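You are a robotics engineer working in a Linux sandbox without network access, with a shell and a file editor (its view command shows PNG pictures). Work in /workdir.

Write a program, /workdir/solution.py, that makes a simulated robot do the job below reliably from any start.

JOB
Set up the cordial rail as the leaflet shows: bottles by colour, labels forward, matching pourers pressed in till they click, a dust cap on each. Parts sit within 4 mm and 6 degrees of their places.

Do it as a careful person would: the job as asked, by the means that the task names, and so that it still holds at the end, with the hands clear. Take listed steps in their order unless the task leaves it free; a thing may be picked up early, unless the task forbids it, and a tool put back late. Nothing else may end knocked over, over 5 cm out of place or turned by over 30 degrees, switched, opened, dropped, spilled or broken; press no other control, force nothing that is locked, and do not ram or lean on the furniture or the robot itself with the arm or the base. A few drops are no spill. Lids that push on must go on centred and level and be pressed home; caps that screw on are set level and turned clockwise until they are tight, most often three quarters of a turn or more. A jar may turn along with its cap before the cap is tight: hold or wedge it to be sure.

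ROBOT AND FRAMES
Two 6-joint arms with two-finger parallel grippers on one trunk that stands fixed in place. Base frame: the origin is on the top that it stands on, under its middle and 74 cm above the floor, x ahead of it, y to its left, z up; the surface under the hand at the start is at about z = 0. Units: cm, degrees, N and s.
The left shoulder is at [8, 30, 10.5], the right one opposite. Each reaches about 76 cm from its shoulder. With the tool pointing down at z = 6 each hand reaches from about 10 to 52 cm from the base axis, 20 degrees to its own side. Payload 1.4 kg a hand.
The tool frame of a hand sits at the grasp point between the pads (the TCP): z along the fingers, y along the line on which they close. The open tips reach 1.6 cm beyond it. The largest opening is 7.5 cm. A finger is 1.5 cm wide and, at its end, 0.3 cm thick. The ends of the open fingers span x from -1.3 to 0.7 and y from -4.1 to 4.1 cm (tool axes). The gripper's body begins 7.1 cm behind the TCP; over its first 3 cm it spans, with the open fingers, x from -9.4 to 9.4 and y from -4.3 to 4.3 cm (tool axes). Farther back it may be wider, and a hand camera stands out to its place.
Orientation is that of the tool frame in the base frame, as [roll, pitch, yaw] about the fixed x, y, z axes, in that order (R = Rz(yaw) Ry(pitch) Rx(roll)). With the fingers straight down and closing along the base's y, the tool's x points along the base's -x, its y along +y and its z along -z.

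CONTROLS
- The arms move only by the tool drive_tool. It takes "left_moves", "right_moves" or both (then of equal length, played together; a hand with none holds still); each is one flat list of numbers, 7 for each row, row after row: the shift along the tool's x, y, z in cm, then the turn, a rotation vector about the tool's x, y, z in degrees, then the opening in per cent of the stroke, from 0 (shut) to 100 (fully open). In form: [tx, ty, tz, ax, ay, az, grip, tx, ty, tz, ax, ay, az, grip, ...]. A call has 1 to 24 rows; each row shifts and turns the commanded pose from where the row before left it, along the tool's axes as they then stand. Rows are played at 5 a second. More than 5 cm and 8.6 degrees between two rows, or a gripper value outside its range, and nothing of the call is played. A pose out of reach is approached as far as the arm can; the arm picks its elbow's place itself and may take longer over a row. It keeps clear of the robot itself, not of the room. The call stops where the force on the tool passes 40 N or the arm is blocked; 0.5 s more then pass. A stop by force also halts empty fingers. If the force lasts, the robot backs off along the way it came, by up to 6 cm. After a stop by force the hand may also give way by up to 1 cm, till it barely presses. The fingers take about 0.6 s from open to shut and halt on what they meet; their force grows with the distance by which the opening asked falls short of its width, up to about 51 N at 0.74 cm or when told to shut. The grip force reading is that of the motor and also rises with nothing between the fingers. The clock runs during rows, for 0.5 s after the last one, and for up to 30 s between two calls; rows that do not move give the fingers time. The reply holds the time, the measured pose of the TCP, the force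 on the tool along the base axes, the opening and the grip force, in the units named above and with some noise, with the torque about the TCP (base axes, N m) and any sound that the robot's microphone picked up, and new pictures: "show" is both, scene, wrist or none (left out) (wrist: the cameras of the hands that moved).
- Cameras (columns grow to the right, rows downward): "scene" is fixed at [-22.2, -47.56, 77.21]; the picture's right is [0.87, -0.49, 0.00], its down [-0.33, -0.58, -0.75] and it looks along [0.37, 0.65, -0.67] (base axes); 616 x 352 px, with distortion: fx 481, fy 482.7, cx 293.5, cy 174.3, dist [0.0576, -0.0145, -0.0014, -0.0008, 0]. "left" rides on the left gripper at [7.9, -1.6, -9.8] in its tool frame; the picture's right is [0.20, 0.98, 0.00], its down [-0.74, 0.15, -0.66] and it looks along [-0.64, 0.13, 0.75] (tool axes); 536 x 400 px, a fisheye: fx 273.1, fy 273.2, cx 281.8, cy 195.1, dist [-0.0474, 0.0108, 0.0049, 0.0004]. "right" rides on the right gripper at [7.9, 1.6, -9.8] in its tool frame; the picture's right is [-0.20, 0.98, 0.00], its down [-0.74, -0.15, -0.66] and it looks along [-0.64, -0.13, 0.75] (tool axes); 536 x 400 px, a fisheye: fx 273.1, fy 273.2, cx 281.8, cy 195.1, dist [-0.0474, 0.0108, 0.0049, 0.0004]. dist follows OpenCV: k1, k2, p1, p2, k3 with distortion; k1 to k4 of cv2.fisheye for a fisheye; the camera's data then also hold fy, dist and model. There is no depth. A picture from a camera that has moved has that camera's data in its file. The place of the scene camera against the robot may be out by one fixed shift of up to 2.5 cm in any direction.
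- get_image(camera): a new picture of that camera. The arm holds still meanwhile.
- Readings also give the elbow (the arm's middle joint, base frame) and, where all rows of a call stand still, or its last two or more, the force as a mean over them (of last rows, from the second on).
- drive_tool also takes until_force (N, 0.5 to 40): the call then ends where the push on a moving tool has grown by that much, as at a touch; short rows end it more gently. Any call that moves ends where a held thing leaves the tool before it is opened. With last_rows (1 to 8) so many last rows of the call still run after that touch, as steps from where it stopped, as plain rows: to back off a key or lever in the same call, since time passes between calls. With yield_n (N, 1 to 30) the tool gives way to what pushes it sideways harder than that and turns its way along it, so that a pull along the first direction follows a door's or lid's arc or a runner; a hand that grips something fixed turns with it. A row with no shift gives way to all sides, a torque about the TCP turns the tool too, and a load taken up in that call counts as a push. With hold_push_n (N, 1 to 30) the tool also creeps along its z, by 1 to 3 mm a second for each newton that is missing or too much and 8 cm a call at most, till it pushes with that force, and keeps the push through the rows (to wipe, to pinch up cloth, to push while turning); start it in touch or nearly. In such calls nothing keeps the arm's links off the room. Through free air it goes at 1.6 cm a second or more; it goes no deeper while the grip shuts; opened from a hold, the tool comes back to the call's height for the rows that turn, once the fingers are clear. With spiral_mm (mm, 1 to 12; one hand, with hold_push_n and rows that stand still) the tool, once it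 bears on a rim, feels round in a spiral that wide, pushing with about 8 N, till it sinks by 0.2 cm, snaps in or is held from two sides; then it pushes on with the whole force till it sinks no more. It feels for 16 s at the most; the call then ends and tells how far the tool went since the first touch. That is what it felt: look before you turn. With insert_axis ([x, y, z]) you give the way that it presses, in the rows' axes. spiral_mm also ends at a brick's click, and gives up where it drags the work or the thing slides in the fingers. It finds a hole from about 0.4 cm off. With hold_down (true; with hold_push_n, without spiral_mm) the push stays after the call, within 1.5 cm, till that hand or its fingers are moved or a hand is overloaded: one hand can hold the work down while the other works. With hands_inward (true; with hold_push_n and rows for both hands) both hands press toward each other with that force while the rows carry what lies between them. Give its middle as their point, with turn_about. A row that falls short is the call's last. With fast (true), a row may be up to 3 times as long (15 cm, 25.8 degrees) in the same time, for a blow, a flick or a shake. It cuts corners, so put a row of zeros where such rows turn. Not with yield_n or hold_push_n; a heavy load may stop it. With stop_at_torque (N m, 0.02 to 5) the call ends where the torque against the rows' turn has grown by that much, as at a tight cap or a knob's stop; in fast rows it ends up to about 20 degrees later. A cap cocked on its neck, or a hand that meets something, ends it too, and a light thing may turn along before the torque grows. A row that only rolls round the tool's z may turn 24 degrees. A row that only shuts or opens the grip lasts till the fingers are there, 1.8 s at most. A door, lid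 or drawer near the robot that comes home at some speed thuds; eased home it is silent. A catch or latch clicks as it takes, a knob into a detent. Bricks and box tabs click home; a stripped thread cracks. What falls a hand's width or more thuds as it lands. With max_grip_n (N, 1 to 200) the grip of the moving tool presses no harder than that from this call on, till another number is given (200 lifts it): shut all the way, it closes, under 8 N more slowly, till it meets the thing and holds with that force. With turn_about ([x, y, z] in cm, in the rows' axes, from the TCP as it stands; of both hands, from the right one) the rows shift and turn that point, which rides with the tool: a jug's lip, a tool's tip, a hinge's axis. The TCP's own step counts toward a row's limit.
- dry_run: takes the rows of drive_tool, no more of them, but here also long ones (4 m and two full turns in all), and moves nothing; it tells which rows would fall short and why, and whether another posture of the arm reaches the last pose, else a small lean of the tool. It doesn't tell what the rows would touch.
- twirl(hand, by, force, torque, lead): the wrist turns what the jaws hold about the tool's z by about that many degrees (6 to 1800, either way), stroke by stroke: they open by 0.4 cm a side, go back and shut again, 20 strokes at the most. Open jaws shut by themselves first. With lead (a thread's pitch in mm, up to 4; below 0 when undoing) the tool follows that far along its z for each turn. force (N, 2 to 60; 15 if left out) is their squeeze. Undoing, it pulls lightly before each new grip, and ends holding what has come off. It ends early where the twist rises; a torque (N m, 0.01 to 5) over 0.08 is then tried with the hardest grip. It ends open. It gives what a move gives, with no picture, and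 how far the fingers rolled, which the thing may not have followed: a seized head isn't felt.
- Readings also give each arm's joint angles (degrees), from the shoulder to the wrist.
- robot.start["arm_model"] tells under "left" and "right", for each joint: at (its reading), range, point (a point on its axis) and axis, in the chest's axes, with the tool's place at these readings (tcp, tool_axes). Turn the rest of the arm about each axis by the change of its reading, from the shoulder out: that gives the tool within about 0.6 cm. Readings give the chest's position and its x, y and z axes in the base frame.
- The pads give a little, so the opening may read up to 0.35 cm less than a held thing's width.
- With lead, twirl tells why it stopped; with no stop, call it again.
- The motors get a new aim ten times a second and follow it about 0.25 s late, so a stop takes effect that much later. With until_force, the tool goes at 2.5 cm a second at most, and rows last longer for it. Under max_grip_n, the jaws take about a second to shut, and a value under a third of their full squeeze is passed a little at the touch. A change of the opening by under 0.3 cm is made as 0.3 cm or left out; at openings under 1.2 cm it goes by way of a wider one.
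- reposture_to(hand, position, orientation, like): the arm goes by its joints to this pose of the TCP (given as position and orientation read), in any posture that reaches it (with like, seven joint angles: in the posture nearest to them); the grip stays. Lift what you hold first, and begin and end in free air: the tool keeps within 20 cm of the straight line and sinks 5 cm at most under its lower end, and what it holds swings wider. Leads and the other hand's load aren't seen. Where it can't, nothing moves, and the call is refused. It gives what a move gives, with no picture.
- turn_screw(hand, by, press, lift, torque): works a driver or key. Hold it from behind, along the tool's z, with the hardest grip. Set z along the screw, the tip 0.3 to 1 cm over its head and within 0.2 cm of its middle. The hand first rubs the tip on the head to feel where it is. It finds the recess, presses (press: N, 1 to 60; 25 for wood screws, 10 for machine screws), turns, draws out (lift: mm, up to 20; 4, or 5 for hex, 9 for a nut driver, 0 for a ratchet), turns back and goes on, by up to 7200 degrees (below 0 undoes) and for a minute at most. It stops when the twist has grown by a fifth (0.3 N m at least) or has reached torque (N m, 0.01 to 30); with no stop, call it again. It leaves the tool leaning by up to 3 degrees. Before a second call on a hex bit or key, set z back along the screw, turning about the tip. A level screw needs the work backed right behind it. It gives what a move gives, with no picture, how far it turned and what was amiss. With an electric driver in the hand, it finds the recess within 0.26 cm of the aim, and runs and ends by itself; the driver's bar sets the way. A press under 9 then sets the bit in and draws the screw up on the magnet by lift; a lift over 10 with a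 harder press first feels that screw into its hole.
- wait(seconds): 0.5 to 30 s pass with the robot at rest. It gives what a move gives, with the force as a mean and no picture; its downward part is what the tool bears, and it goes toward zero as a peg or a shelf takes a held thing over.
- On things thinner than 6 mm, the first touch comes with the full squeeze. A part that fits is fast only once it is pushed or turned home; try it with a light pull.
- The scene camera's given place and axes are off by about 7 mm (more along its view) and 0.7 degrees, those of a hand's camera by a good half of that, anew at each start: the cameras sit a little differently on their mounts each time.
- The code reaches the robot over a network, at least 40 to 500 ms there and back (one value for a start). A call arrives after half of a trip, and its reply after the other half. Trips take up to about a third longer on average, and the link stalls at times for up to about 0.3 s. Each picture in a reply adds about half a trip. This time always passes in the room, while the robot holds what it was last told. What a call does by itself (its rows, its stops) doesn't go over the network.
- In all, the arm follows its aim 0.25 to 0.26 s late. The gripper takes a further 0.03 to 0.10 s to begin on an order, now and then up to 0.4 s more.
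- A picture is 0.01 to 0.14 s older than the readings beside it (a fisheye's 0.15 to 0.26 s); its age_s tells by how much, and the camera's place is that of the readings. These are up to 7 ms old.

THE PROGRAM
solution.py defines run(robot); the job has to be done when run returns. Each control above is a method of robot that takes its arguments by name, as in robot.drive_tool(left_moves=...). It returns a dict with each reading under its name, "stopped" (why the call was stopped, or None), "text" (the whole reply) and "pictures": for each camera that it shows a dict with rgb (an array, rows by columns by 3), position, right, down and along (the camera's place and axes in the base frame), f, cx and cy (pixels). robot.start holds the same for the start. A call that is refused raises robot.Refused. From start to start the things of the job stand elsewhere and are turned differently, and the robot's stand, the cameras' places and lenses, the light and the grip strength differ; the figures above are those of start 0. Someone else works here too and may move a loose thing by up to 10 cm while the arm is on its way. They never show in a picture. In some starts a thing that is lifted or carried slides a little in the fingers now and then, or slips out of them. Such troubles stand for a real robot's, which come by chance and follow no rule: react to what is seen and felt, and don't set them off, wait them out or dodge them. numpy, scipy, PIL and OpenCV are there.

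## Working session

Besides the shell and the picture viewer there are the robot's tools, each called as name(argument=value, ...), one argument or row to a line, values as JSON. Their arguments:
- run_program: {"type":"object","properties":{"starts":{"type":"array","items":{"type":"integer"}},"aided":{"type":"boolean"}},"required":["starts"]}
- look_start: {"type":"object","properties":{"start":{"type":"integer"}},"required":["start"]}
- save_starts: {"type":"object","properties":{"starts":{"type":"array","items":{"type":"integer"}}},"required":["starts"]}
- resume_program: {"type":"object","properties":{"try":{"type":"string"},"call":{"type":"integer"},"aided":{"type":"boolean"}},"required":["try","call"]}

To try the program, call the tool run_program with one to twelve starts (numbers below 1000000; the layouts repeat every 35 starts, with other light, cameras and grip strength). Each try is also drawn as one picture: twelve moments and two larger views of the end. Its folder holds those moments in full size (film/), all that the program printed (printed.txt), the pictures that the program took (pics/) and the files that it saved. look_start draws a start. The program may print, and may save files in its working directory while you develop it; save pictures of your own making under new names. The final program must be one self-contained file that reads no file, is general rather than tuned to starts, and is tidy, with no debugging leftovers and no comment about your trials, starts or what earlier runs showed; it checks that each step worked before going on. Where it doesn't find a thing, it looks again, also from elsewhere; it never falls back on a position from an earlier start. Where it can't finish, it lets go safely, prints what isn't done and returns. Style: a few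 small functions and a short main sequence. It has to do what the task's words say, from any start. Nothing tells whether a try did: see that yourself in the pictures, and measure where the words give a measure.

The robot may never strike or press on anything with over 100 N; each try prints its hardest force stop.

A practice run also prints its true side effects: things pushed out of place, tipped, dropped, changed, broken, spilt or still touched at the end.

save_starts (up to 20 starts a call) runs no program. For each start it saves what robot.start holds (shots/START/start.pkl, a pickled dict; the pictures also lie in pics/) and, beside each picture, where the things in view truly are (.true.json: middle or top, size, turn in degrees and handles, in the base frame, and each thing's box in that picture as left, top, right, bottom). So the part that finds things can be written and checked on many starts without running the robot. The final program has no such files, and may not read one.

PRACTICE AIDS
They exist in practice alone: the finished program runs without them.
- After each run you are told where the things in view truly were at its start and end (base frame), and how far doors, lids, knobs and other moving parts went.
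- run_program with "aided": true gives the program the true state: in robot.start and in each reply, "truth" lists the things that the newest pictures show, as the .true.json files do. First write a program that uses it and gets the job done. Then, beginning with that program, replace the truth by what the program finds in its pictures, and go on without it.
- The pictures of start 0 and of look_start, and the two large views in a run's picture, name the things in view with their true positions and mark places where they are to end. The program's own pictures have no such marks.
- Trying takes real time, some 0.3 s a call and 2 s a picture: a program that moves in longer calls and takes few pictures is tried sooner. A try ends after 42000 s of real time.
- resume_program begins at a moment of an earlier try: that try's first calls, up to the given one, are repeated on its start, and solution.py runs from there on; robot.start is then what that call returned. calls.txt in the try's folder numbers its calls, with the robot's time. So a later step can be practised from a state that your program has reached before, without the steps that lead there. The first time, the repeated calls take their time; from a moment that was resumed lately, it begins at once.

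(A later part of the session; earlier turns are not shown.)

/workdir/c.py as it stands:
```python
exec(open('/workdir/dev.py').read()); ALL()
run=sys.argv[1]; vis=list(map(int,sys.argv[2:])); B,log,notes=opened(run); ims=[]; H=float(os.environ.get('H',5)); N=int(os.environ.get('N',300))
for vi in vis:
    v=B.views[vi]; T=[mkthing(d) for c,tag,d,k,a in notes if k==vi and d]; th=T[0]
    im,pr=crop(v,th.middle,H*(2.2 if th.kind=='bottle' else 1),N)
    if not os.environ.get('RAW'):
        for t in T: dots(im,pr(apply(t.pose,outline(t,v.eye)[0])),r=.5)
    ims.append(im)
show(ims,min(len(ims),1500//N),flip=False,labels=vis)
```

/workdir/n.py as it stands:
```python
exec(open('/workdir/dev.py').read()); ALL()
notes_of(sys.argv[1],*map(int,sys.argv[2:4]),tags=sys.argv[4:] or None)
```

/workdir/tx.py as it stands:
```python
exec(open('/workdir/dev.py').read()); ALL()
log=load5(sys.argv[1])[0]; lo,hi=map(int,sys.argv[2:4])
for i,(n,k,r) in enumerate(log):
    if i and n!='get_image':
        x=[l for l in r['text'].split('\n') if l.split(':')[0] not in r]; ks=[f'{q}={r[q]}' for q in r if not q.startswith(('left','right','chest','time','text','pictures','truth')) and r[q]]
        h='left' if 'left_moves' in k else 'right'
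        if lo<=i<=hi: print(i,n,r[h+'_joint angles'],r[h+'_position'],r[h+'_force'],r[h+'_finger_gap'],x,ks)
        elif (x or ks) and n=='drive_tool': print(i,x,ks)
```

View /workdir/runs/023_start12/film.png

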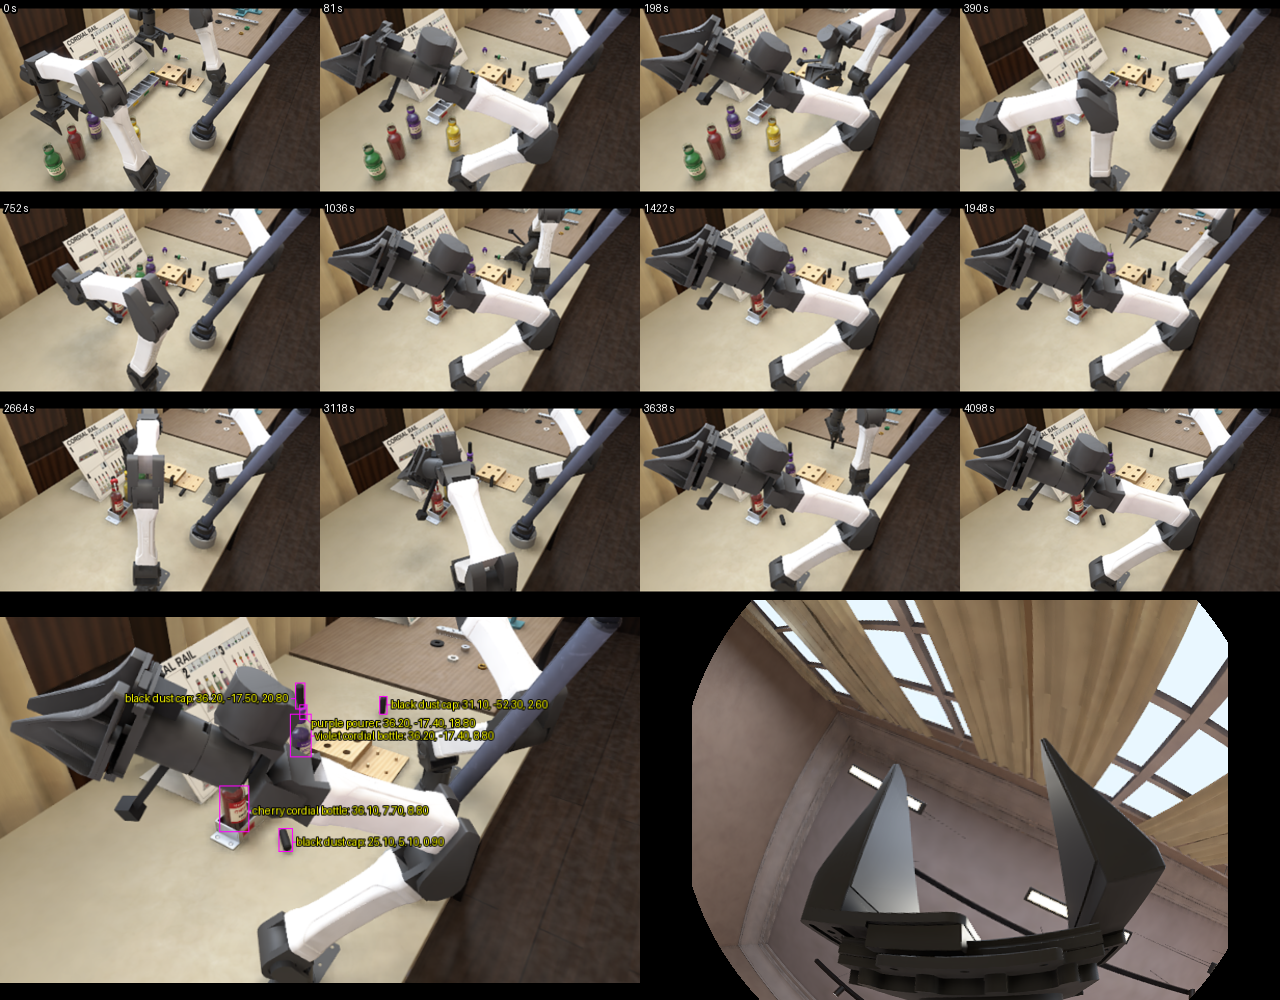

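```bash
cd /workdir && export OMP_NUM_THREADS=1; python3 n.py 023_start12 520 1100 examine move refit gripped held slid down press inspect setback | cut -c1-190; python3 tx.py 023_start12 0 0 | cut -c1-420
```

```text
520 inspect yellow bottle v119 0.66 [0.13 0.04 1.28] -88.72 | true [36.0, -0.7, 8.8] t0 y-90 err [0.02 0.21 0.08] tilt 0.6
520 inspect yellow pourer v119 0.74 [0.02 0.16 0.  ] -82.49 | true [36.0, -0.7, 18.8] t0 y-122 err [-0.03  0.14  0.29] tilt 0.3
524 examine red pourer v120 1 | true [27.5, -21.7, 1.5] t90 y-162 err [ 1.92  1.42 -0.06] tilt 89.8
530 examine red pourer v121 1 | true [27.5, -21.7, 1.5] t90 y-162 err [-0.34 -0.01  0.52] tilt 88.2
530 move red pourer 7.68 left 1 80 True
543 refit red pourer v125 0.03 0.0 | true [28.6, -16.3, 1.5] t90 y107 err [-1.44 -5.4   0.39] tilt 86.9
543 setback  the red pourer is not where it was
548 examine red pourer v126 1 | true [28.6, -16.3, 1.5] t90 y107 err [ 0.32 -0.39  0.16] tilt 95.2
551 examine red pourer v127 1 | true [28.6, -16.3, 1.5] t90 y107 err [-0.05 -0.17  0.34] tilt 92.4
556 examine green pourer v128 1 | true [34.1, -46.1, 1.5] t90 y-166 err [-0.1  -0.09 -0.12] tilt 86.4
559 examine green pourer v129 1 | true [34.1, -46.1, 1.5] t90 y-166 err [-0.15  0.26 -0.2 ] tilt 88.1
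559 move green pourer 8.34 right 2 50 True
567 refit green pourer v132 0.77 0.6856307 | true [34.1, -46.1, 1.5] t90 y-166 err [-0.18  0.08 -0.31] tilt 87.9
571 refit green pourer v133 0.72 0.72882646 | true [34.1, -46.1, 1.5] t90 y-166 err [-0.25  0.17 -0.32] tilt 89.4
581 gripped green pourer 0.70
583 held green pourer v134 0.73 0.70 | true [34.0, -46.0, 5.0] t90 y-77 err [-0.29  0.18 -0.06] tilt 90.1
588 held green pourer v135 0.76 0.71 | true [35.7, -9.9, 22.7] t0 y-151 err [0.21 0.13 0.03] tilt 0.1
588 refit green bottle v135 0.55 0.14128852 | true [36.2, -9.4, 8.8] t0 y-89 err [-0.2  -0.07 -0.1 ] tilt 1.1
592 held green pourer v136 0.76 0.71 | true [35.8, -9.5, 21.6] t0 y-149 err [0.2  0.21 0.01] tilt 0.3
592 refit green bottle v136 0.68 0.42599177 | true [36.2, -9.4, 8.8] t0 y-89 err [-0.18  0.01 -0.12] tilt 1.1
602 held green pourer v137 0.73 0.70 | true [36.0, -9.4, 18.9] t1 y-149 err [0.18 0.14 0.07] tilt 2.2
602 refit green bottle v137 0.68 0.5523719 | true [36.1, -9.4, 8.8] t0 y-89 err [-0.12  0.01 -0.12] tilt 1.1
602 down green pourer [0.25 0.11 0.24] [-0.36 -0.79  0.65  0.01 -0.58 -0.33]
605 refit green pourer v138 0.71 0.60888886 | true [36.1, -9.4, 18.9] t0 y-149 err [0.13 0.21 0.02] tilt 0.6
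616 inspect green bottle v140 0.49 [0.09 0.03 0.14] -89.98 | true [36.1, -9.4, 8.8] t0 y-89 err [ 0.03 -0.02  0.24] tilt 1.2
616 inspect green pourer v140 0.52 [0.04 0.25 0.  ] -81.59 | true [36.1, -9.4, 18.9] t0 y-149 err [0.05 0.14 0.44] tilt 0.4
623 refit green pourer v141 0.80 0.5935512 | true [36.1, -9.4, 18.9] t0 y-149 err [0.   0.01 0.07] tilt 1.0
627 refit green pourer v142 0.77 0.59142727 | true [36.1, -9.4, 18.9] t0 y-149 err [ 0.08  0.03 -0.01] tilt 1.5
632 gripped green pourer 0.89
640 press green pourer v143 -21 True [ 0.04  0.11 -0.05] [-0.06  5.6   5.28  7.63 -2.62 -0.05] 0.89 | true [36.1, -9.4, 18.8] t0 y-148 err [0.19 0.12 0.05] tilt 0.6
644 refit green pourer v144 0.68 0.4811547 | true [36.1, -9.4, 18.8] t0 y-148 err [ 0.23  0.08 -0.05] tilt 2.6
655 inspect green bottle v146 0.56 [ 0.18 -0.07  1.16] -91.50 | true [36.1, -9.4, 8.8] t0 y-89 err [-0.09 -0.11  0.08] tilt 1.3
655 inspect green pourer v146 0.52 [0.04 0.16 0.  ] -91.02 | true [36.1, -9.4, 18.8] t0 y-148 err [0.05 0.01 0.28] tilt 0.4
661 examine red pourer v147 1 | true [28.6, -16.3, 1.5] t90 y107 err [ 0.05  0.05 -0.07] tilt 91.1
665 examine red pourer v148 1 | true [28.6, -16.3, 1.5] t90 y107 err [-0.07  0.76 -0.15] tilt 89.5
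665 move red pourer 6.58 left 0 60 True
678 refit red pourer v152 0.75 0.69792557 | true [28.6, -16.3, 1.5] t90 y107 err [-0.3  -0.14  0.17] tilt 87.9
682 refit red pourer v153 0.61 0.67831767 | true [28.6, -16.3, 1.5] t90 y107 err [-0.35 -0.15  0.27] tilt 88.0
692 gripped red pourer 0.86
694 held red pourer v154 0.63 0.86 | true [28.5, -16.2, 4.8] t91 y109 err [-0.24 -0.03  0.32] tilt 89.6
698 slid red pourer v155 0.27 | true [36.4, 7.4, 22.3] t57 y135 err [ 1.21 -0.82  0.79] tilt 12.2
698 held red pourer v155 0.27 0.85 | true [36.4, 7.4, 22.3] t57 y135 err [ 1.21 -0.82  0.79] tilt 12.2
698 refit red bottle v155 0.78 0.54394025 | true [36.1, 7.7, 8.8] t0 y-89 err [ 0.06 -0.08  0.  ] tilt 0.8
705 slid red pourer v156 0.27 | true [35.1, 8.2, 20.8] t69 y133 err [ 2.16 -1.52  2.1 ] tilt 16.3
705 held red pourer v156 0.27 0.86 | true [35.1, 8.2, 20.8] t69 y133 err [ 2.16 -1.52  2.1 ] tilt 16.3
705 refit red bottle v156 0.70 0.59229213 | true [36.1, 7.7, 8.8] t0 y-89 err [ 0.04 -0.06  0.14] tilt 0.8
723 slid red pourer v157 0.49 | true [34.0, 9.3, 18.6] t69 y122 err [ 1.52 -0.88  1.21] tilt 0.6
723 held red pourer v157 0.49 0.86 | true [34.0, 9.3, 18.6] t69 y122 err [ 1.52 -0.88  1.21] tilt 0.6
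723 refit red bottle v157 0.78 0.6558247 | true [36.1, 7.7, 8.8] t0 y-89 err [0.06 0.02 0.02] tilt 0.8
723 down red pourer [-0.68  0.68  0.94] [-0.39 -0.65  1.83  1.49 -0.49  0.13]
725 slid red pourer v158 0.31 | true [34.0, 9.3, 20.1] t68 y123 err [ 1.76 -1.22 -0.36] tilt 10.7
725 held red pourer v158 0.31 0.86 | true [34.0, 9.3, 20.1] t68 y123 err [ 1.76 -1.22 -0.36] tilt 10.7
725 refit red bottle v158 0.81 0.64783126 | true [36.1, 7.7, 8.8] t0 y-89 err [ 0.09  0.01 -0.02] tilt 0.8
730 slid red pourer v159 0.27 | true [34.6, 8.9, 21.7] t78 y107 err [ 0.51 -0.38 -1.67] tilt 14.6
730 held red pourer v159 0.27 0.86 | true [34.6, 8.9, 21.7] t78 y107 err [ 0.51 -0.38 -1.67] tilt 14.6
730 refit red bottle v159 0.69 0.48907563 | true [36.1, 7.7, 8.8] t0 y-89 err [0.06 0.02 0.12] tilt 0.8
743 slid red pourer v160 0.31 | true [35.6, 8.4, 20.9] t93 y39 err [ 0.48 -0.35  1.33] tilt 13.8
743 held red pourer v160 0.31 0.86 | true [35.6, 8.4, 20.9] t93 y39 err [ 0.48 -0.35  1.33] tilt 13.8
743 refit red bottle v160 0.80 0.6937975 | true [36.1, 7.7, 8.8] t0 y-89 err [ 0.04 -0.05  0.08] tilt 0.8
743 down red pourer [ 0.67 -0.08  3.41] [ 0.46 -0.44  0.95 -1.21  0.78  0.33]
745 slid red pourer v161 0.40 | true [35.5, 8.4, 21.2] t92 y41 err [ 1.02 -0.56  1.57] tilt 1.5
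745 held red pourer v161 0.40 0.86 | true [35.5, 8.4, 21.2] t92 y41 err [ 1.02 -0.56  1.57] tilt 1.5
745 refit red bottle v161 0.76 0.6938776 | true [36.1, 7.7, 8.8] t0 y-89 err [ 0.06 -0.07  0.05] tilt 0.8
749 slid red pourer v162 0.37 | true [35.0, 8.5, 20.5] t94 y30 err [ 1.27 -0.78  1.32] tilt 14.2
749 held red pourer v162 0.37 0.86 | true [35.0, 8.5, 20.5] t94 y30 err [ 1.27 -0.78  1.32] tilt 14.2
749 refit red bottle v162 0.82 0.6530612 | true [36.1, 7.7, 8.8] t0 y-89 err [ 0.02 -0.06  0.04] tilt 0.8
766 held red pourer v163 0.59 0.86 | true [35.0, 8.4, 17.8] t109 y-13 err [ 1.09 -0.68  2.28] tilt 2.2
766 refit red bottle v163 0.61 0.6085813 | true [36.1, 7.7, 8.8] t0 y-89 err [-0.03 -0.01  0.02] tilt 0.8
766 down red pourer [ 0.03 -0.13  1.21] [-0.22  0.37  0.85  0.03  0.57 -0.29]
768 slid red pourer v164 0.36 | true [34.8, 8.3, 19.5] t108 y-13 err [ 0.92 -0.58  1.77] tilt 0.8
768 held red pourer v164 0.36 0.86 | true [34.8, 8.3, 19.5] t108 y-13 err [ 0.92 -0.58  1.77] tilt 0.8
768 refit red bottle v164 0.59 0.5603565 | true [36.1, 7.7, 8.8] t0 y-89 err [-0.09  0.06  0.03] tilt 0.8
771 slid red pourer v165 0.33 | true [35.2, 8.6, 20.2] t108 y-12 err [ 0.92 -0.58  1.63] tilt 5.8
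771 held red pourer v165 0.33 0.86 | true [35.2, 8.6, 20.2] t108 y-12 err [ 0.92 -0.58  1.63] tilt 5.8
771 refit red bottle v165 0.64 0.57743096 | true [36.1, 7.7, 8.8] t0 y-89 err [-0.03  0.03 -0.02] tilt 0.8
787 held red pourer v166 0.56 0.86 | true [35.3, 8.7, 17.9] t103 y-2 err [ 1.05 -0.76  2.07] tilt 2.1
787 refit red bottle v166 0.54 0.61640024 | true [36.1, 7.7, 8.8] t0 y-89 err [-0.01  0.01 -0.01] tilt 0.8
787 down red pourer [0.31 0.11 1.13] [ 0.5   0.74  0.78 -0.99  0.73  0.13]
790 refit red pourer v167 0.41 0.3522689 | true [35.1, 8.5, 17.7] t106 y13 err [ 1.   -0.74  2.09] tilt 1.5
800 inspect red bottle v169 0.75 [ 0.18 -0.15  1.02] -89.17 | true [36.1, 7.7, 8.8] t0 y-89 err [ 0.01  0.13 -0.16] tilt 0.9
800 inspect red pourer v169 0.20 [0.03 0.38 0.  ] -87.42 | true [35.1, 8.5, 17.7] t106 y13 err [ 1.14 -0.68  1.37] tilt 0.0
800 refit red pourer v169 0.30 0.24798153 | true [35.1, 8.5, 17.7] t106 y13 err [ 1.4  -1.21  2.31] tilt 6.9
803 examine red pourer v170 0 | true [35.1, 8.5, 17.7] t106 y13 err [  1.    -0.74 -13.9 ] tilt 1.5
809 examine red pourer v171 0 | true [35.1, 8.5, 17.7] t106 y13 err [  1.    -0.74 -13.9 ] tilt 1.5
815 examine red pourer v172 1 | true [35.1, 8.5, 17.7] t106 y13 err [ -3.34  -1.13 -16.04] tilt 102.4
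821 examine red pourer v173 1 | true [35.1, 8.5, 17.7] t106 y13 err [  7.21   4.4  -16.25] tilt 90.0
825 examine red pourer v174 0 | true [35.1, 8.5, 17.7] t106 y13 err [  7.21   4.4  -16.25] tilt 90.0
829 examine red pourer v175 0 | true [35.1, 8.5, 17.7] t106 y13 err [  7.21   4.4  -16.25] tilt 90.0
852 setback  the left arm fell short
859 examine purple pourer v186 1 | true [45.3, -46.6, 1.5] t90 y121 err [-0.49 -0.32 -0.46] tilt 88.4
863 examine purple pourer v187 1 | true [45.3, -46.6, 1.5] t90 y121 err [-0.52 -0.23 -0.32] tilt 87.8
863 move purple pourer 13.22 right 0 -50 False
869 refit purple pourer v189 0.73 0.5365854 | true [45.3, -46.6, 1.5] t90 y121 err [-0.34 -0.35 -0.13] tilt 86.7
873 refit purple pourer v190 0.68 0.42507425 | true [45.3, -46.6, 1.5] t90 y121 err [-0.37 -0.22 -0.04] tilt 86.9
877 gripped purple pourer 0.85
879 slid purple pourer v191 0.62 | true [45.0, -46.6, 4.9] t89 y-15 err [-0.3  -0.35  0.04] tilt 88.6
879 held purple pourer v191 0.62 0.85 | true [45.0, -46.6, 4.9] t89 y-15 err [-0.3  -0.35  0.04] tilt 88.6
884 held purple pourer v192 0.67 0.85 | true [27.0, 21.3, 5.3] t91 y-59 err [0.13 0.22 0.21] tilt 90.4
895 held purple pourer v193 0.50 0.85 | true [26.9, 21.5, 1.4] t91 y-56 err [0.08 0.3  0.1 ] tilt 89.8
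895 down purple pourer [-0.15  0.06  0.03] [ 0.27  1.52  1.   -1.3  -0.44 -0.37]
898 refit purple pourer v194 0.80 0.5132642 | true [27.4, 21.0, 1.4] t90 y-49 err [0.38 0.42 0.17] tilt 90.0
902 examine purple pourer v195 1 | true [27.4, 21.0, 1.4] t90 y-49 err [0.31 0.54 0.11] tilt 88.8
908 examine purple pourer v196 1 | true [27.4, 21.0, 1.4] t90 y-49 err [0.31 0.47 0.14] tilt 88.8
908 move purple pourer 5.02 left 0 60 True
918 refit purple pourer v200 0.74 0.7528275 | true [27.4, 21.0, 1.4] t90 y-49 err [-0.09 -0.18  0.22] tilt 86.5
921 refit purple pourer v201 0.66 0.7539642 | true [27.4, 21.0, 1.4] t90 y-49 err [-0.05 -0.21  0.17] tilt 87.5
929 gripped purple pourer 0.86
931 held purple pourer v202 0.62 0.86 | true [27.3, 21.0, 5.3] t90 y-48 err [-0.05 -0.12  0.1 ] tilt 89.1
935 held purple pourer v203 0.60 0.86 | true [35.8, -17.6, 22.3] t1 y109 err [ 0.22 -0.    0.33] tilt 0.9
935 refit purple bottle v203 0.75 0.5645458 | true [36.2, -17.6, 8.8] t0 y-90 err [ 0.05 -0.04  0.14] tilt 0.3
940 held purple pourer v204 0.61 0.86 | true [36.0, -17.7, 21.6] t1 y109 err [ 0.4  -0.03  0.37] tilt 0.3
940 refit purple bottle v204 0.73 0.5273784 | true [36.2, -17.6, 8.8] t0 y-90 err [-0.06  0.06  0.18] tilt 0.3
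955 held purple pourer v205 0.64 0.86 | true [35.9, -17.5, 19.0] t1 y110 err [0.15 0.04 0.36] tilt 4.3
955 refit purple bottle v205 0.72 0.722465 | true [35.9, -17.6, 8.8] t0 y-90 err [ 0.17 -0.01  0.12] tilt 0.3
955 down purple pourer [-0.29  0.29  0.4 ] [ 0.28 -1.3   0.96 -0.32 -0.69  0.59]
958 refit purple pourer v206 0.67 0.64994 | true [35.9, -17.6, 18.9] t0 y110 err [0.1  0.07 0.44] tilt 4.7
971 inspect purple bottle v208 0.55 [ 0.17 -0.31  0.07] -90.34 | true [35.9, -17.6, 8.8] t0 y-90 err [-0.05 -0.22  0.04] tilt 1.1
971 inspect purple pourer v208 0.57 [0.05 0.28 0.  ] -97.56 | true [35.9, -17.6, 18.9] t0 y111 err [-0.   -0.06  0.27] tilt 0.4
978 refit purple pourer v209 0.81 0.5931155 | true [35.9, -17.6, 18.9] t0 y111 err [-0.14  0.11  0.18] tilt 0.6
981 refit purple pourer v210 0.73 0.5632119 | true [35.9, -17.6, 18.9] t0 y111 err [-0.01  0.07  0.13] tilt 1.5
990 gripped purple pourer 0.86
998 press purple pourer v211 -21 True [ 0.13 -0.07  0.06] [ 0.01  4.58  4.69  5.33  0.68 -0.19] 0.86 | true [36.0, -17.6, 18.8] t0 y112 err [0.04 0.02 0.3 ] tilt 2.0
1002 refit purple pourer v212 0.68 0.45525846 | true [36.0, -17.6, 18.8] t0 y112 err [ 0.11  0.03 -0.1 ] tilt 0.5
1010 inspect purple bottle v214 0.70 [ 0.06 -0.05  1.56] -91.90 | true [36.0, -17.6, 8.8] t0 y-90 err [-0.18 -0.01 -0.15] tilt 0.5
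1010 inspect purple pourer v214 0.64 [0.01 0.17 0.  ] -101.84 | true [36.0, -17.6, 18.8] t0 y112 err [-0.15  0.06  0.07] tilt 0.5
1033 setback  the left arm fell short
1090 setback  the right arm fell short
169 [] ['stopped=stopped in row 10 (right hand): the held thing left the tool; the commanded pose is now the measured one', 'stopped in row 10 (right hand)=the held thing left the tool; the commanded pose is now the measured one']
507 [] ['heard=snap']
639 [] ['heard=snap']
997 [] ['heard=snap']
1304 [] ['heard=thud']
1576 [] ['heard=thud']
1664 [] ['stopped=stopped in row 3 (right hand): the arm was blocked (forearm on something outside); the commanded pose is now the measured one', 'stops so far=1', 'stopped in row 3 (right hand)=the arm was blocked (forearm on something outside); the commanded pose is now the measured one']
1665 [] ['stops so far=1']
1667 [] ['stops so far=1']
1670 [] ['stops so far=1']
1671 [] ['stops so far=1']
1674 [] ['stops so far=1']
1675 [] ['stops so far=1']
1676 [] ['stops so far=1']
1677 [] ['stops so far=1']
1678 [] ['stops so far=1']
1680 [] ['stops so far=1']
1682 [] ['stops so far=1']
1684 [] ['stops so far=1']
1687 [] ['stops so far=1']
1688 [] ['stops so far=1']
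1689 [] ['stops so far=1']
1691 [] ['stops so far=1']
1692 [] ['stops so far=1']
1693 [] ['stops so far=1']
1694 [] ['stops so far=1']
1695 [] ['stops so far=1']
1696 [] ['stops so far=1']
1697 [] ['stops so far=1']
1698 [] ['stops so far=1']
1699 [] ['stops so far=1']
1700 [] ['stops so far=1']
1702 [] ['stops so far=1']
1703 [] ['stops so far=1']
1706 [] ['stops so far=1']
1707 [] ['stops so far=1']
1709 [] ['stops so far=1']
1710 [] ['stops so far=1']
1711 [] ['stops so far=1']
1712 [] ['stops so far=1']
1714 [] ['stops so far=1']
1716 [] ['stops so far=1']
1717 [] ['stops so far=1']
1718 [] ['stops so far=1']
1720 [] ['stops so far=1']
1721 [] ['stops so far=1']
1722 [] ['stops so far=1']
1723 [] ['stops so far=1']
1724 [] ['stops so far=1']
1725 [] ['stops so far=1']
1726 [] ['stops so far=1']
1727 [] ['stops so far=1']
1728 [] ['stops so far=1']
1729 [] ['stops so far=1']
1730 [] ['stops so far=1']
1732 [] ['stops so far=1']
1734 [] ['stops so far=1']
1735 [] ['stops so far=1']
1736 [] ['stops so far=1']
1738 [] ['stops so far=1']
1739 [] ['stops so far=1']
1740 [] ['stops so far=1']
1741 [] ['stops so far=1']
1742 [] ['stops so far=1']
1743 [] ['stops so far=1']
1744 [] ['stops so far=1']
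1745 [] ['stops so far=1']
1746 [] ['stops so far=1']
1747 [] ['stops so far=1']
1748 [] ['stops so far=1']
1749 [] ['stops so far=1']
1750 [] ['stops so far=1']
1751 [] ['stops so far=1']
1752 [] ['stops so far=1']
1753 [] ['stops so far=1']
1754 [] ['stops so far=1']
1755 [] ['stops so far=1']
1756 [] ['stops so far=1']
1757 [] ['stops so far=1']
1759 [] ['stops so far=1']
1760 [] ['heard=thud, thud', 'stops so far=1']
1762 [] ['stops so far=1']
1763 [] ['stops so far=1']
1764 [] ['stops so far=1']
1767 [] ['stops so far=1']
1768 [] ['stops so far=1']
1769 [] ['stops so far=1']
1770 [] ['stops so far=1']
1773 [] ['stops so far=1']
1776 [] ['stops so far=1']
1777 [] ['stops so far=1']
1780 [] ['stops so far=1']
1783 [] ['stops so far=1']
1786 [] ['stops so far=1']
1787 [] ['stops so far=1']
1788 [] ['stops so far=1']
1789 [] ['stops so far=1']
1790 [] ['stops so far=1']
1792 [] ['stops so far=1']
1794 [] ['stops so far=1']
1796 [] ['stops so far=1']
1799 [] ['stops so far=1']
1800 [] ['stops so far=1']
1802 [] ['stops so far=1']
1803 [] ['stops so far=1']
1804 [] ['stops so far=1']
1805 [] ['stops so far=1']
1807 [] ['stops so far=1']
1808 [] ['stops so far=1']
1811 [] ['stops so far=1']
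1812 [] ['stops so far=1']
1814 [] ['stops so far=1']
1815 [] ['stops so far=1']
1816 [] ['stops so far=1']
1817 [] ['stops so far=1']
1818 [] ['stops so far=1']
1819 [] ['stops so far=1']
1820 [] ['stops so far=1']
1821 [] ['stops so far=1']
1822 [] ['stops so far=1']
1823 [] ['stops so far=1']
1824 [] ['stops so far=1']
1825 [] ['stops so far=1']
1826 [] ['stops so far=1']
1827 [] ['stops so far=1']
1828 [] ['stops so far=1']
1829 [] ['stops so far=1']
1830 [] ['stops so far=1']
1831 [] ['stops so far=1']
1832 [] ['stops so far=1']
1833 [] ['stops so far=1']
1835 [] ['stops so far=1']
1836 [] ['heard=thud, thud', 'stops so far=1']
1838 [] ['stops so far=1']
1839 [] ['stops so far=1']
1842 [] ['stops so far=1']
1843 [] ['stops so far=1']
1844 [] ['stops so far=1']
1845 [] ['stops so far=1']
1848 [] ['stops so far=1']
1849 [] ['stops so far=1']
1852 [] ['stops so far=1']
1853 [] ['stops so far=1']
1856 [] ['stops so far=1']
1859 [] ['stops so far=1']
1862 [] ['stops so far=1']
1863 [] ['stops so far=1']
1865 [] ['stops so far=1']
1867 [] ['stops so far=1']
1871 [] ['stops so far=1']
1874 [] ['stops so far=1']
1875 [] ['stops so far=1']
1876 [] ['stops so far=1']
1877 [] ['stops so far=1']
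1880 [] ['stops so far=1']
1881 [] ['stops so far=1']
1882 [] ['stops so far=1']
1885 [] ['stops so far=1']
1886 [] ['stops so far=1']
1889 [] ['stops so far=1']
1890 [] ['stops so far=1']
1892 [] ['stops so far=1']
1894 [] ['stops so far=1']
1897 [] ['stops so far=1']
1898 [] ['stops so far=1']
1899 [] ['stops so far=1']
1901 [] ['stops so far=1']
1903 [] ['stops so far=1']
1906 [] ['stops so far=1']
1909 [] ['stops so far=1']
1910 [] ['stops so far=1']
1911 [] ['stops so far=1']
1912 [] ['stops so far=1']
1915 [] ['stops so far=1']
1916 [] ['stops so far=1']
1917 [] ['stops so far=1']
1919 [] ['stops so far=1']
1921 [] ['stops so far=1']
1923 [] ['stops so far=1']
1925 [] ['stops so far=1']
1927 [] ['stops so far=1']
1929 [] ['stops so far=1']
1931 [] ['stops so far=1']
1933 [] ['stops so far=1']
1935 [] ['stops so far=1']
1937 [] ['stops so far=1']
1939 [] ['stops so far=1']
1940 [] ['stops so far=1']
1942 [] ['stops so far=1']
1944 [] ['stops so far=1']
1946 [] ['stops so far=1']
1948 [] ['stops so far=1']
1949 [] ['stops so far=1']
1950 [] ['stops so far=1']
1952 [] ['stops so far=1']
1954 [] ['stops so far=1']
1956 [] ['stops so far=1']
1958 [] ['stops so far=1']
1960 [] ['stops so far=1']
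1962 [] ['stops so far=1']
1964 [] ['stops so far=1']
1966 [] ['stops so far=1']
1968 [] ['stops so far=1']
1970 [] ['stops so far=1']
1972 [] ['stops so far=1']
1973 [] ['stops so far=1']
1974 [] ['stops so far=1']
1975 [] ['stops so far=1']
1978 [] ['stops so far=1']
1979 [] ['stops so far=1']
1980 [] ['stops so far=1']
1981 [] ['stops so far=1']
1984 [] ['stops so far=1']
1985 [] ['stops so far=1']
1986 [] ['stops so far=1']
1989 [] ['stops so far=1']
1992 [] ['stops so far=1']
1993 [] ['stops so far=1']
1996 [] ['stops so far=1']
1999 [] ['stops so far=1']
2000 [] ['stops so far=1']
2003 [] ['stops so far=1']
2004 [] ['stops so far=1']
2006 [] ['stops so far=1']
2009 [] ['stops so far=1']
2011 [] ['stops so far=1']
2012 [] ['stops so far=1']
2013 [] ['stops so far=1']
2014 [] ['stops so far=1']
2015 [] ['stops so far=1']
2016 [] ['stops so far=1']
2017 [] ['stops so far=1']
2018 [] ['stops so far=1']
2019 [] ['stops so far=1']
2020 [] ['stops so far=1']
2021 [] ['stops so far=1']
2023 [] ['stops so far=1']
2025 [] ['stops so far=1']
2026 [] ['stops so far=1']
2029 [] ['stops so far=1']
2030 [] ['stops so far=1']
2031 [] ['stops so far=1']
2032 [] ['stops so far=1']
2033 [] ['stops so far=1']
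2034 [] ['stops so far=1']
2035 [] ['stops so far=1']
2036 [] ['stops so far=1']
2037 [] ['stops so far=1']
2038 [] ['stops so far=1']
2039 [] ['stops so far=1']
2040 [] ['stops so far=1']
2041 [] ['stops so far=1']
2042 [] ['stops so far=1']
2043 [] ['stops so far=1']
2045 [] ['stops so far=1']
2046 [] ['stops so far=1']
2048 [] ['stops so far=1']
2049 [] ['stops so far=1']
2050 [] ['stops so far=1']
2051 [] ['stops so far=1']
2052 [] ['stops so far=1']
2055 [] ['stops so far=1']
2056 [] ['stops so far=1']
2057 [] ['stops so far=1']
2058 [] ['stops so far=1']
2061 [] ['stops so far=1']
2064 [] ['stops so far=1']
2065 [] ['stops so far=1']
2066 [] ['stops so far=1']
2067 [] ['stops so far=1']
2070 [] ['stops so far=1']
2071 [] ['stops so far=1']
2074 [] ['stops so far=1']
2075 [] ['stops so far=1']
2076 [] ['stops so far=1']
2077 [] ['stops so far=1']
2080 [] ['stops so far=1']
2081 [] ['stops so far=1']
2084 [] ['stops so far=1']
2085 [] ['stops so far=1']
2088 [] ['stops so far=1']
2089 [] ['stops so far=1']
2090 [] ['stops so far=1']
2093 [] ['stops so far=1']
2094 [] ['stops so far=1']
2095 [] ['stops so far=1']
2097 [] ['stops so far=1']
2098 [] ['stops so far=1']
2099 [] ['stops so far=1']
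2100 [] ['stops so far=1']
2101 [] ['stops so far=1']
2102 [] ['stops so far=1']
2104 [] ['stops so far=1']
2105 [] ['stops so far=1']
2106 [] ['stops so far=1']
2107 [] ['stops so far=1']
2108 [] ['stops so far=1']
2109 [] ['stops so far=1']
2110 [] ['stops so far=1']
2111 [] ['stops so far=1']
2113 [] ['stops so far=1']
2114 [] ['stops so far=1']
2115 [] ['stops so far=1']
2116 [] ['stops so far=1']
2117 [] ['stops so far=1']
2118 [] ['stops so far=1']
2119 [] ['stops so far=1']
2120 [] ['stops so far=1']
2121 [] ['stops so far=1']
2122 [] ['stops so far=1']
2124 [] ['stops so far=1']
2125 [] ['stops so far=1']
2126 [] ['stops so far=1']
2129 [] ['stops so far=1']
2130 [] ['stops so far=1']
2133 [] ['stops so far=1']
2134 [] ['stops so far=1']
2135 [] ['stops so far=1']
2138 [] ['stops so far=1']
2139 [] ['stops so far=1']
2140 [] ['stops so far=1']
2141 [] ['stops so far=1']
2143 [] ['stops so far=1']
2144 [] ['stops so far=1']
2145 [] ['stops so far=1']
2146 [] ['stops so far=1']
2147 [] ['stops so far=1']
2149 [] ['stops so far=1']
2150 [] ['stops so far=1']
2151 [] ['stops so far=1']
2152 [] ['stops so far=1']
2153 [] ['stops so far=1']
2154 [] ['stops so far=1']
2155 [] ['stops so far=1']
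2156 [] ['stops so far=1']
2157 [] ['stops so far=1']
2159 [] ['stops so far=1']
2160 [] ['stops so far=1']
2161 [] ['stops so far=1']
2162 [] ['stops so far=1']
2163 [] ['stops so far=1']
2164 [] ['stops so far=1']
2165 [] ['stops so far=1']
2166 [] ['stops so far=1']
2167 [] ['stops so far=1']
2168 [] ['stops so far=1']
2169 [] ['stops so far=1']
2171 [] ['stops so far=1']
2172 [] ['stops so far=1']
2173 [] ['stops so far=1']
2176 [] ['stops so far=1']
2177 [] ['stops so far=1']
2180 [] ['stops so far=1']
2181 [] ['stops so far=1']
2184 [] ['stops so far=1']
2185 [] ['stops so far=1']
2187 [] ['stops so far=1']
2188 [] ['stops so far=1']
2189 [] ['stops so far=1']
2190 [] ['stops so far=1']
2191 [] ['stops so far=1']
2192 [] ['stops so far=1']
2193 [] ['stops so far=1']
2194 [] ['stops so far=1']
2195 [] ['stops so far=1']
2197 [] ['stops so far=1']
2198 [] ['stops so far=1']
2199 [] ['stops so far=1']
2200 [] ['stops so far=1']
2201 [] ['stops so far=1']
2202 [] ['stops so far=1']
2203 [] ['stops so far=1']
2204 [] ['stops so far=1']
2205 [] ['stops so far=1']
2207 [] ['stops so far=1']
2208 [] ['stops so far=1']
2209 [] ['stops so far=1']
2210 [] ['stops so far=1']
2211 [] ['stops so far=1']
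2212 [] ['stops so far=1']
2213 [] ['stops so far=1']
2214 [] ['stops so far=1']
2215 [] ['stops so far=1']
2216 [] ['stops so far=1']
2217 [] ['stops so far=1']
2219 [] ['stops so far=1']
2220 [] ['stops so far=1']
2221 [] ['stops so far=1']
2224 [] ['stops so far=1']
2225 [] ['stops so far=1']
2226 [] ['stops so far=1']
2227 [] ['stops so far=1']
2230 [] ['stops so far=1']
2231 [] ['stops so far=1']
2234 [] ['stops so far=1']
2235 [] ['stops so far=1']
2236 [] ['stops so far=1']
2237 [] ['stops so far=1']
2240 [] ['stops so far=1']
2243 [] ['stops so far=1']
2244 [] ['stops so far=1']
2245 [] ['stops so far=1']
2246 [] ['stops so far=1']
2249 [] ['stops so far=1']
2252 [] ['stops so far=1']
2253 [] ['stops so far=1']
2254 [] ['stops so far=1']
2255 [] ['stops so far=1']
2258 [] ['stops so far=1']
2259 [] ['stops so far=1']
2262 [] ['stops so far=1']
2263 [] ['stops so far=1']
2264 [] ['stops so far=1']
2265 [] ['stops so far=1']
2268 [] ['stops so far=1']
2269 [] ['stops so far=1']
```

```bash
cd /workdir && export OMP_NUM_THREADS=1; sed -i "s/'pictures','truth'))/'pictures','truth','stops'))/" tx.py; python3 n.py 023_start12 1229 1670 move gripped held down press inspect setback | cut -c1-190 | head -70
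```

```text
1239 move cap 2.94 right 0 30 True
1253 gripped cap 1.49
1255 held cap v316 0.60 1.50 | true [19.1, -43.8, 8.2] t1 y-63 err [-0.24  0.06  0.41] tilt 1.7
1259 held cap v317 0.60 1.50 | true [35.6, -17.9, 26.6] t2 y38 err [ 0.91  0.32 -0.49] tilt 2.5
1262 held cap v318 0.61 1.50 | true [35.1, -18.0, 26.6] t1 y41 err [ 0.91  0.37 -0.57] tilt 1.4
1271 held cap v319 0.65 1.50 | true [35.5, -17.7, 25.2] t3 y45 err [ 1.4   0.52 -0.66] tilt 2.0
1271 down cap [0.57 0.23 3.69] [ 0.38  1.05  1.78  0.55  0.65 -0.37]
1273 held cap v320 0.64 1.50 | true [35.3, -17.7, 27.1] t3 y45 err [ 1.32  0.45 -0.63] tilt 1.2
1276 held cap v321 0.65 1.50 | true [35.1, -18.1, 26.6] t4 y47 err [ 1.22  0.51 -0.52] tilt 1.5
1290 held cap v322 0.48 1.72 | true [36.7, -17.2, 23.5] t61 y56 err [-0.1  -0.37 -1.01] tilt 1.1
1290 down cap [ 0.46 -0.12  1.86] [0.29 0.04 1.02 0.1  0.49 0.44]
1301 press cap v323 -27 False [-2.93 -1.47 -6.66] [-0.1   1.09  0.89  0.4   0.77 -0.5 ] 1.66 | true [33.6, -18.9, 17.9] t118 y167 err [-0.28 -0.26 -2.54] tilt 14.4
1313 inspect purple bottle v326 0.51 [ 0.24 -0.12  3.52] -93.87 | true [35.9, -17.6, 8.8] t0 y-91 err [-0.1  -0.2  -0.21] tilt 0.9
1313 inspect purple pourer v326 0.68 [0.03 0.17 0.  ] -82.81 | true [35.9, -17.6, 18.8] t0 y111 err [-0.07 -0.08  0.01] tilt 0.2
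1313 inspect cap v326 0.05 [0.02 0.51 0.  ] -82.81 | true [26.8, -22.4, 2.7] t34 y130 err [ 9.05  4.71 18.62] tilt 0.0
1319 move purple bottle 3.86 right 0 60 True
1336 gripped purple bottle 5.12
1338 held purple bottle v331 0.76 5.12 | true [35.9, -17.6, 8.8] t0 y-91 err [-0.64 -0.16 -0.15] tilt 4.3
1348 held purple bottle v332 0.76 5.12 | true [36.1, -17.4, 8.8] t1 y-92 err [-0.45 -0.18 -0.01] tilt 3.3
1366 inspect purple bottle v335 0.76 [ 0.29 -0.03  0.75] -91.22 | true [36.2, -17.4, 8.8] t0 y-91 err [-0.17  0.02 -0.13] tilt 0.9
1366 inspect purple pourer v335 0.71 [0.05 0.16 0.  ] -91.20 | true [36.2, -17.4, 18.8] t0 y111 err [-0.04  0.08  0.09] tilt 0.1
1373 move cap 3.39 right 0 30 True
1389 gripped cap 1.78
1391 held cap v343 0.90 1.78 | true [22.1, -26.9, 9.0] t1 y-88 err [-0.3   0.12  0.27] tilt 2.4
1395 held cap v344 0.80 1.78 | true [35.9, -17.7, 26.6] t2 y-18 err [ 0.4   0.31 -0.27] tilt 6.0
1398 held cap v345 0.85 1.78 | true [35.8, -17.4, 26.3] t4 y-18 err [0.22 0.03 0.18] tilt 4.2
1419 held cap v346 0.93 1.78 | true [36.2, -17.5, 21.9] t0 y-18 err [0.09 0.05 0.03] tilt 1.0
1419 down cap [-0.14 -0.14  1.31] [ 0.32 -0.52  1.11 -1.12  0.61 -0.33]
1430 press cap v347 -27 False [ 0.14 -0.01 -1.03] [-0.12  5.8   6.73 12.57  1.9  -0.34] 1.74 | true [36.2, -17.5, 20.8] t0 y-18 err [0.25 0.13 0.11] tilt 0.6
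1444 inspect purple bottle v350 0.50 [ 0.3  -0.04  2.97] -92.89 | true [36.2, -17.4, 8.8] t0 y-91 err [ 0.06 -0.12  0.21] tilt 1.3
1444 inspect purple pourer v350 0.54 [0.08 0.1  0.  ] -91.34 | true [36.2, -17.4, 18.8] t0 y111 err [0.14 0.01 0.36] tilt 0.6
1444 inspect cap v350 0.59 [0.02 0.06 0.  ] -90.25 | true [36.2, -17.5, 20.8] t0 y-18 err [0.15 0.09 0.42] tilt 0.6
1453 move cap 3.88 left 0 50 True
1474 gripped cap 1.74
1476 held cap v358 0.94 1.74 | true [22.5, -32.7, 9.5] t2 y-88 err [-0.28 -0.03  0.65] tilt 1.1
1480 held cap v359 0.71 1.74 | true [35.8, -1.0, 26.1] t1 y-18 err [0.26 0.2  0.22] tilt 0.4
1483 held cap v360 0.69 1.74 | true [36.0, -0.6, 25.9] t0 y-18 err [0.27 0.2  0.17] tilt 0.3
1503 held cap v361 0.62 1.74 | true [36.1, -1.1, 21.9] t1 y-19 err [0.2  0.15 0.12] tilt 1.6
1503 down cap [-0.12 -0.1   1.18] [ 0.12  1.03  0.92  0.35  0.99 -0.35]
1514 press cap v362 -27 False [-0.19  0.28 -0.87] [ 0.14  7.42  6.62 13.01 11.71 -0.68] 1.72 | true [36.0, -0.7, 20.8] t1 y-18 err [0.23 0.06 0.39] tilt 2.5
1528 inspect yellow bottle v365 0.81 [ 0.26 -0.24  0.25] -89.57 | true [36.0, -0.7, 8.8] t0 y-90 err [-0.07  0.01 -0.02] tilt 0.9
1528 inspect yellow pourer v365 0.87 [0.03 0.13 0.  ] -88.91 | true [36.0, -0.7, 18.8] t0 y-122 err [0.04 0.03 0.16] tilt 0.4
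1528 inspect cap v365 0.71 [0.11 0.02 0.  ] -98.57 | true [36.0, -0.7, 20.8] t0 y-18 err [0.12 0.09 0.18] tilt 1.0
1536 move cap 6.08 right 0 70 True
1552 gripped cap 1.57
1554 held cap v373 0.59 1.57 | true [19.6, -20.4, 6.5] t90 y-176 err [-0.21  0.38 -0.07] tilt 83.7
1558 held cap v374 0.70 1.56 | true [35.7, -9.7, 26.3] t3 y105 err [0.72 0.44 0.06] tilt 2.6
1561 held cap v375 0.76 1.56 | true [35.4, -9.6, 26.0] t6 y106 err [0.75 0.32 0.1 ] tilt 1.5
1574 held cap v376 0.73 1.56 | true [35.5, -9.7, 22.3] t8 y106 err [0.71 0.36 0.02] tilt 1.2
1574 down cap [-0.06 -0.51  1.4 ] [-0.38 -0.67  1.43 -1.74 -0.61  0.23]
1587 inspect green bottle v379 0.63 [0.31 0.02 3.09] -93.25 | true [36.2, -9.0, 8.8] t0 y-92 err [-0.12 -0.2   0.02] tilt 1.5
1587 inspect green pourer v379 0.79 [0.06 0.1  0.  ] -78.69 | true [36.2, -9.0, 18.8] t0 y-151 err [-0.1   0.02  0.17] tilt 0.5
1587 inspect cap v379 0.06 [0.12 0.39 0.  ] -78.73 | true [36.0, -0.7, 20.8] t0 y-18 err [ 0.18 -8.37  0.56] tilt 0.1
1603 move cap 11.71 left 1 60 True
1616 setback  the cap is not where it was
1633 move cap 6.48 right 0 80 True
1664 setback  stopped in row 3 (right hand): the arm was blocked (forearm on something outside); the commanded pose is now the measured one
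```

```bash
cd /workdir && export OMP_NUM_THREADS=1; H=5 N=370 python3 c.py 023_start12 315 316 317 319 372 373 374 376
```

```text
(no output)
```

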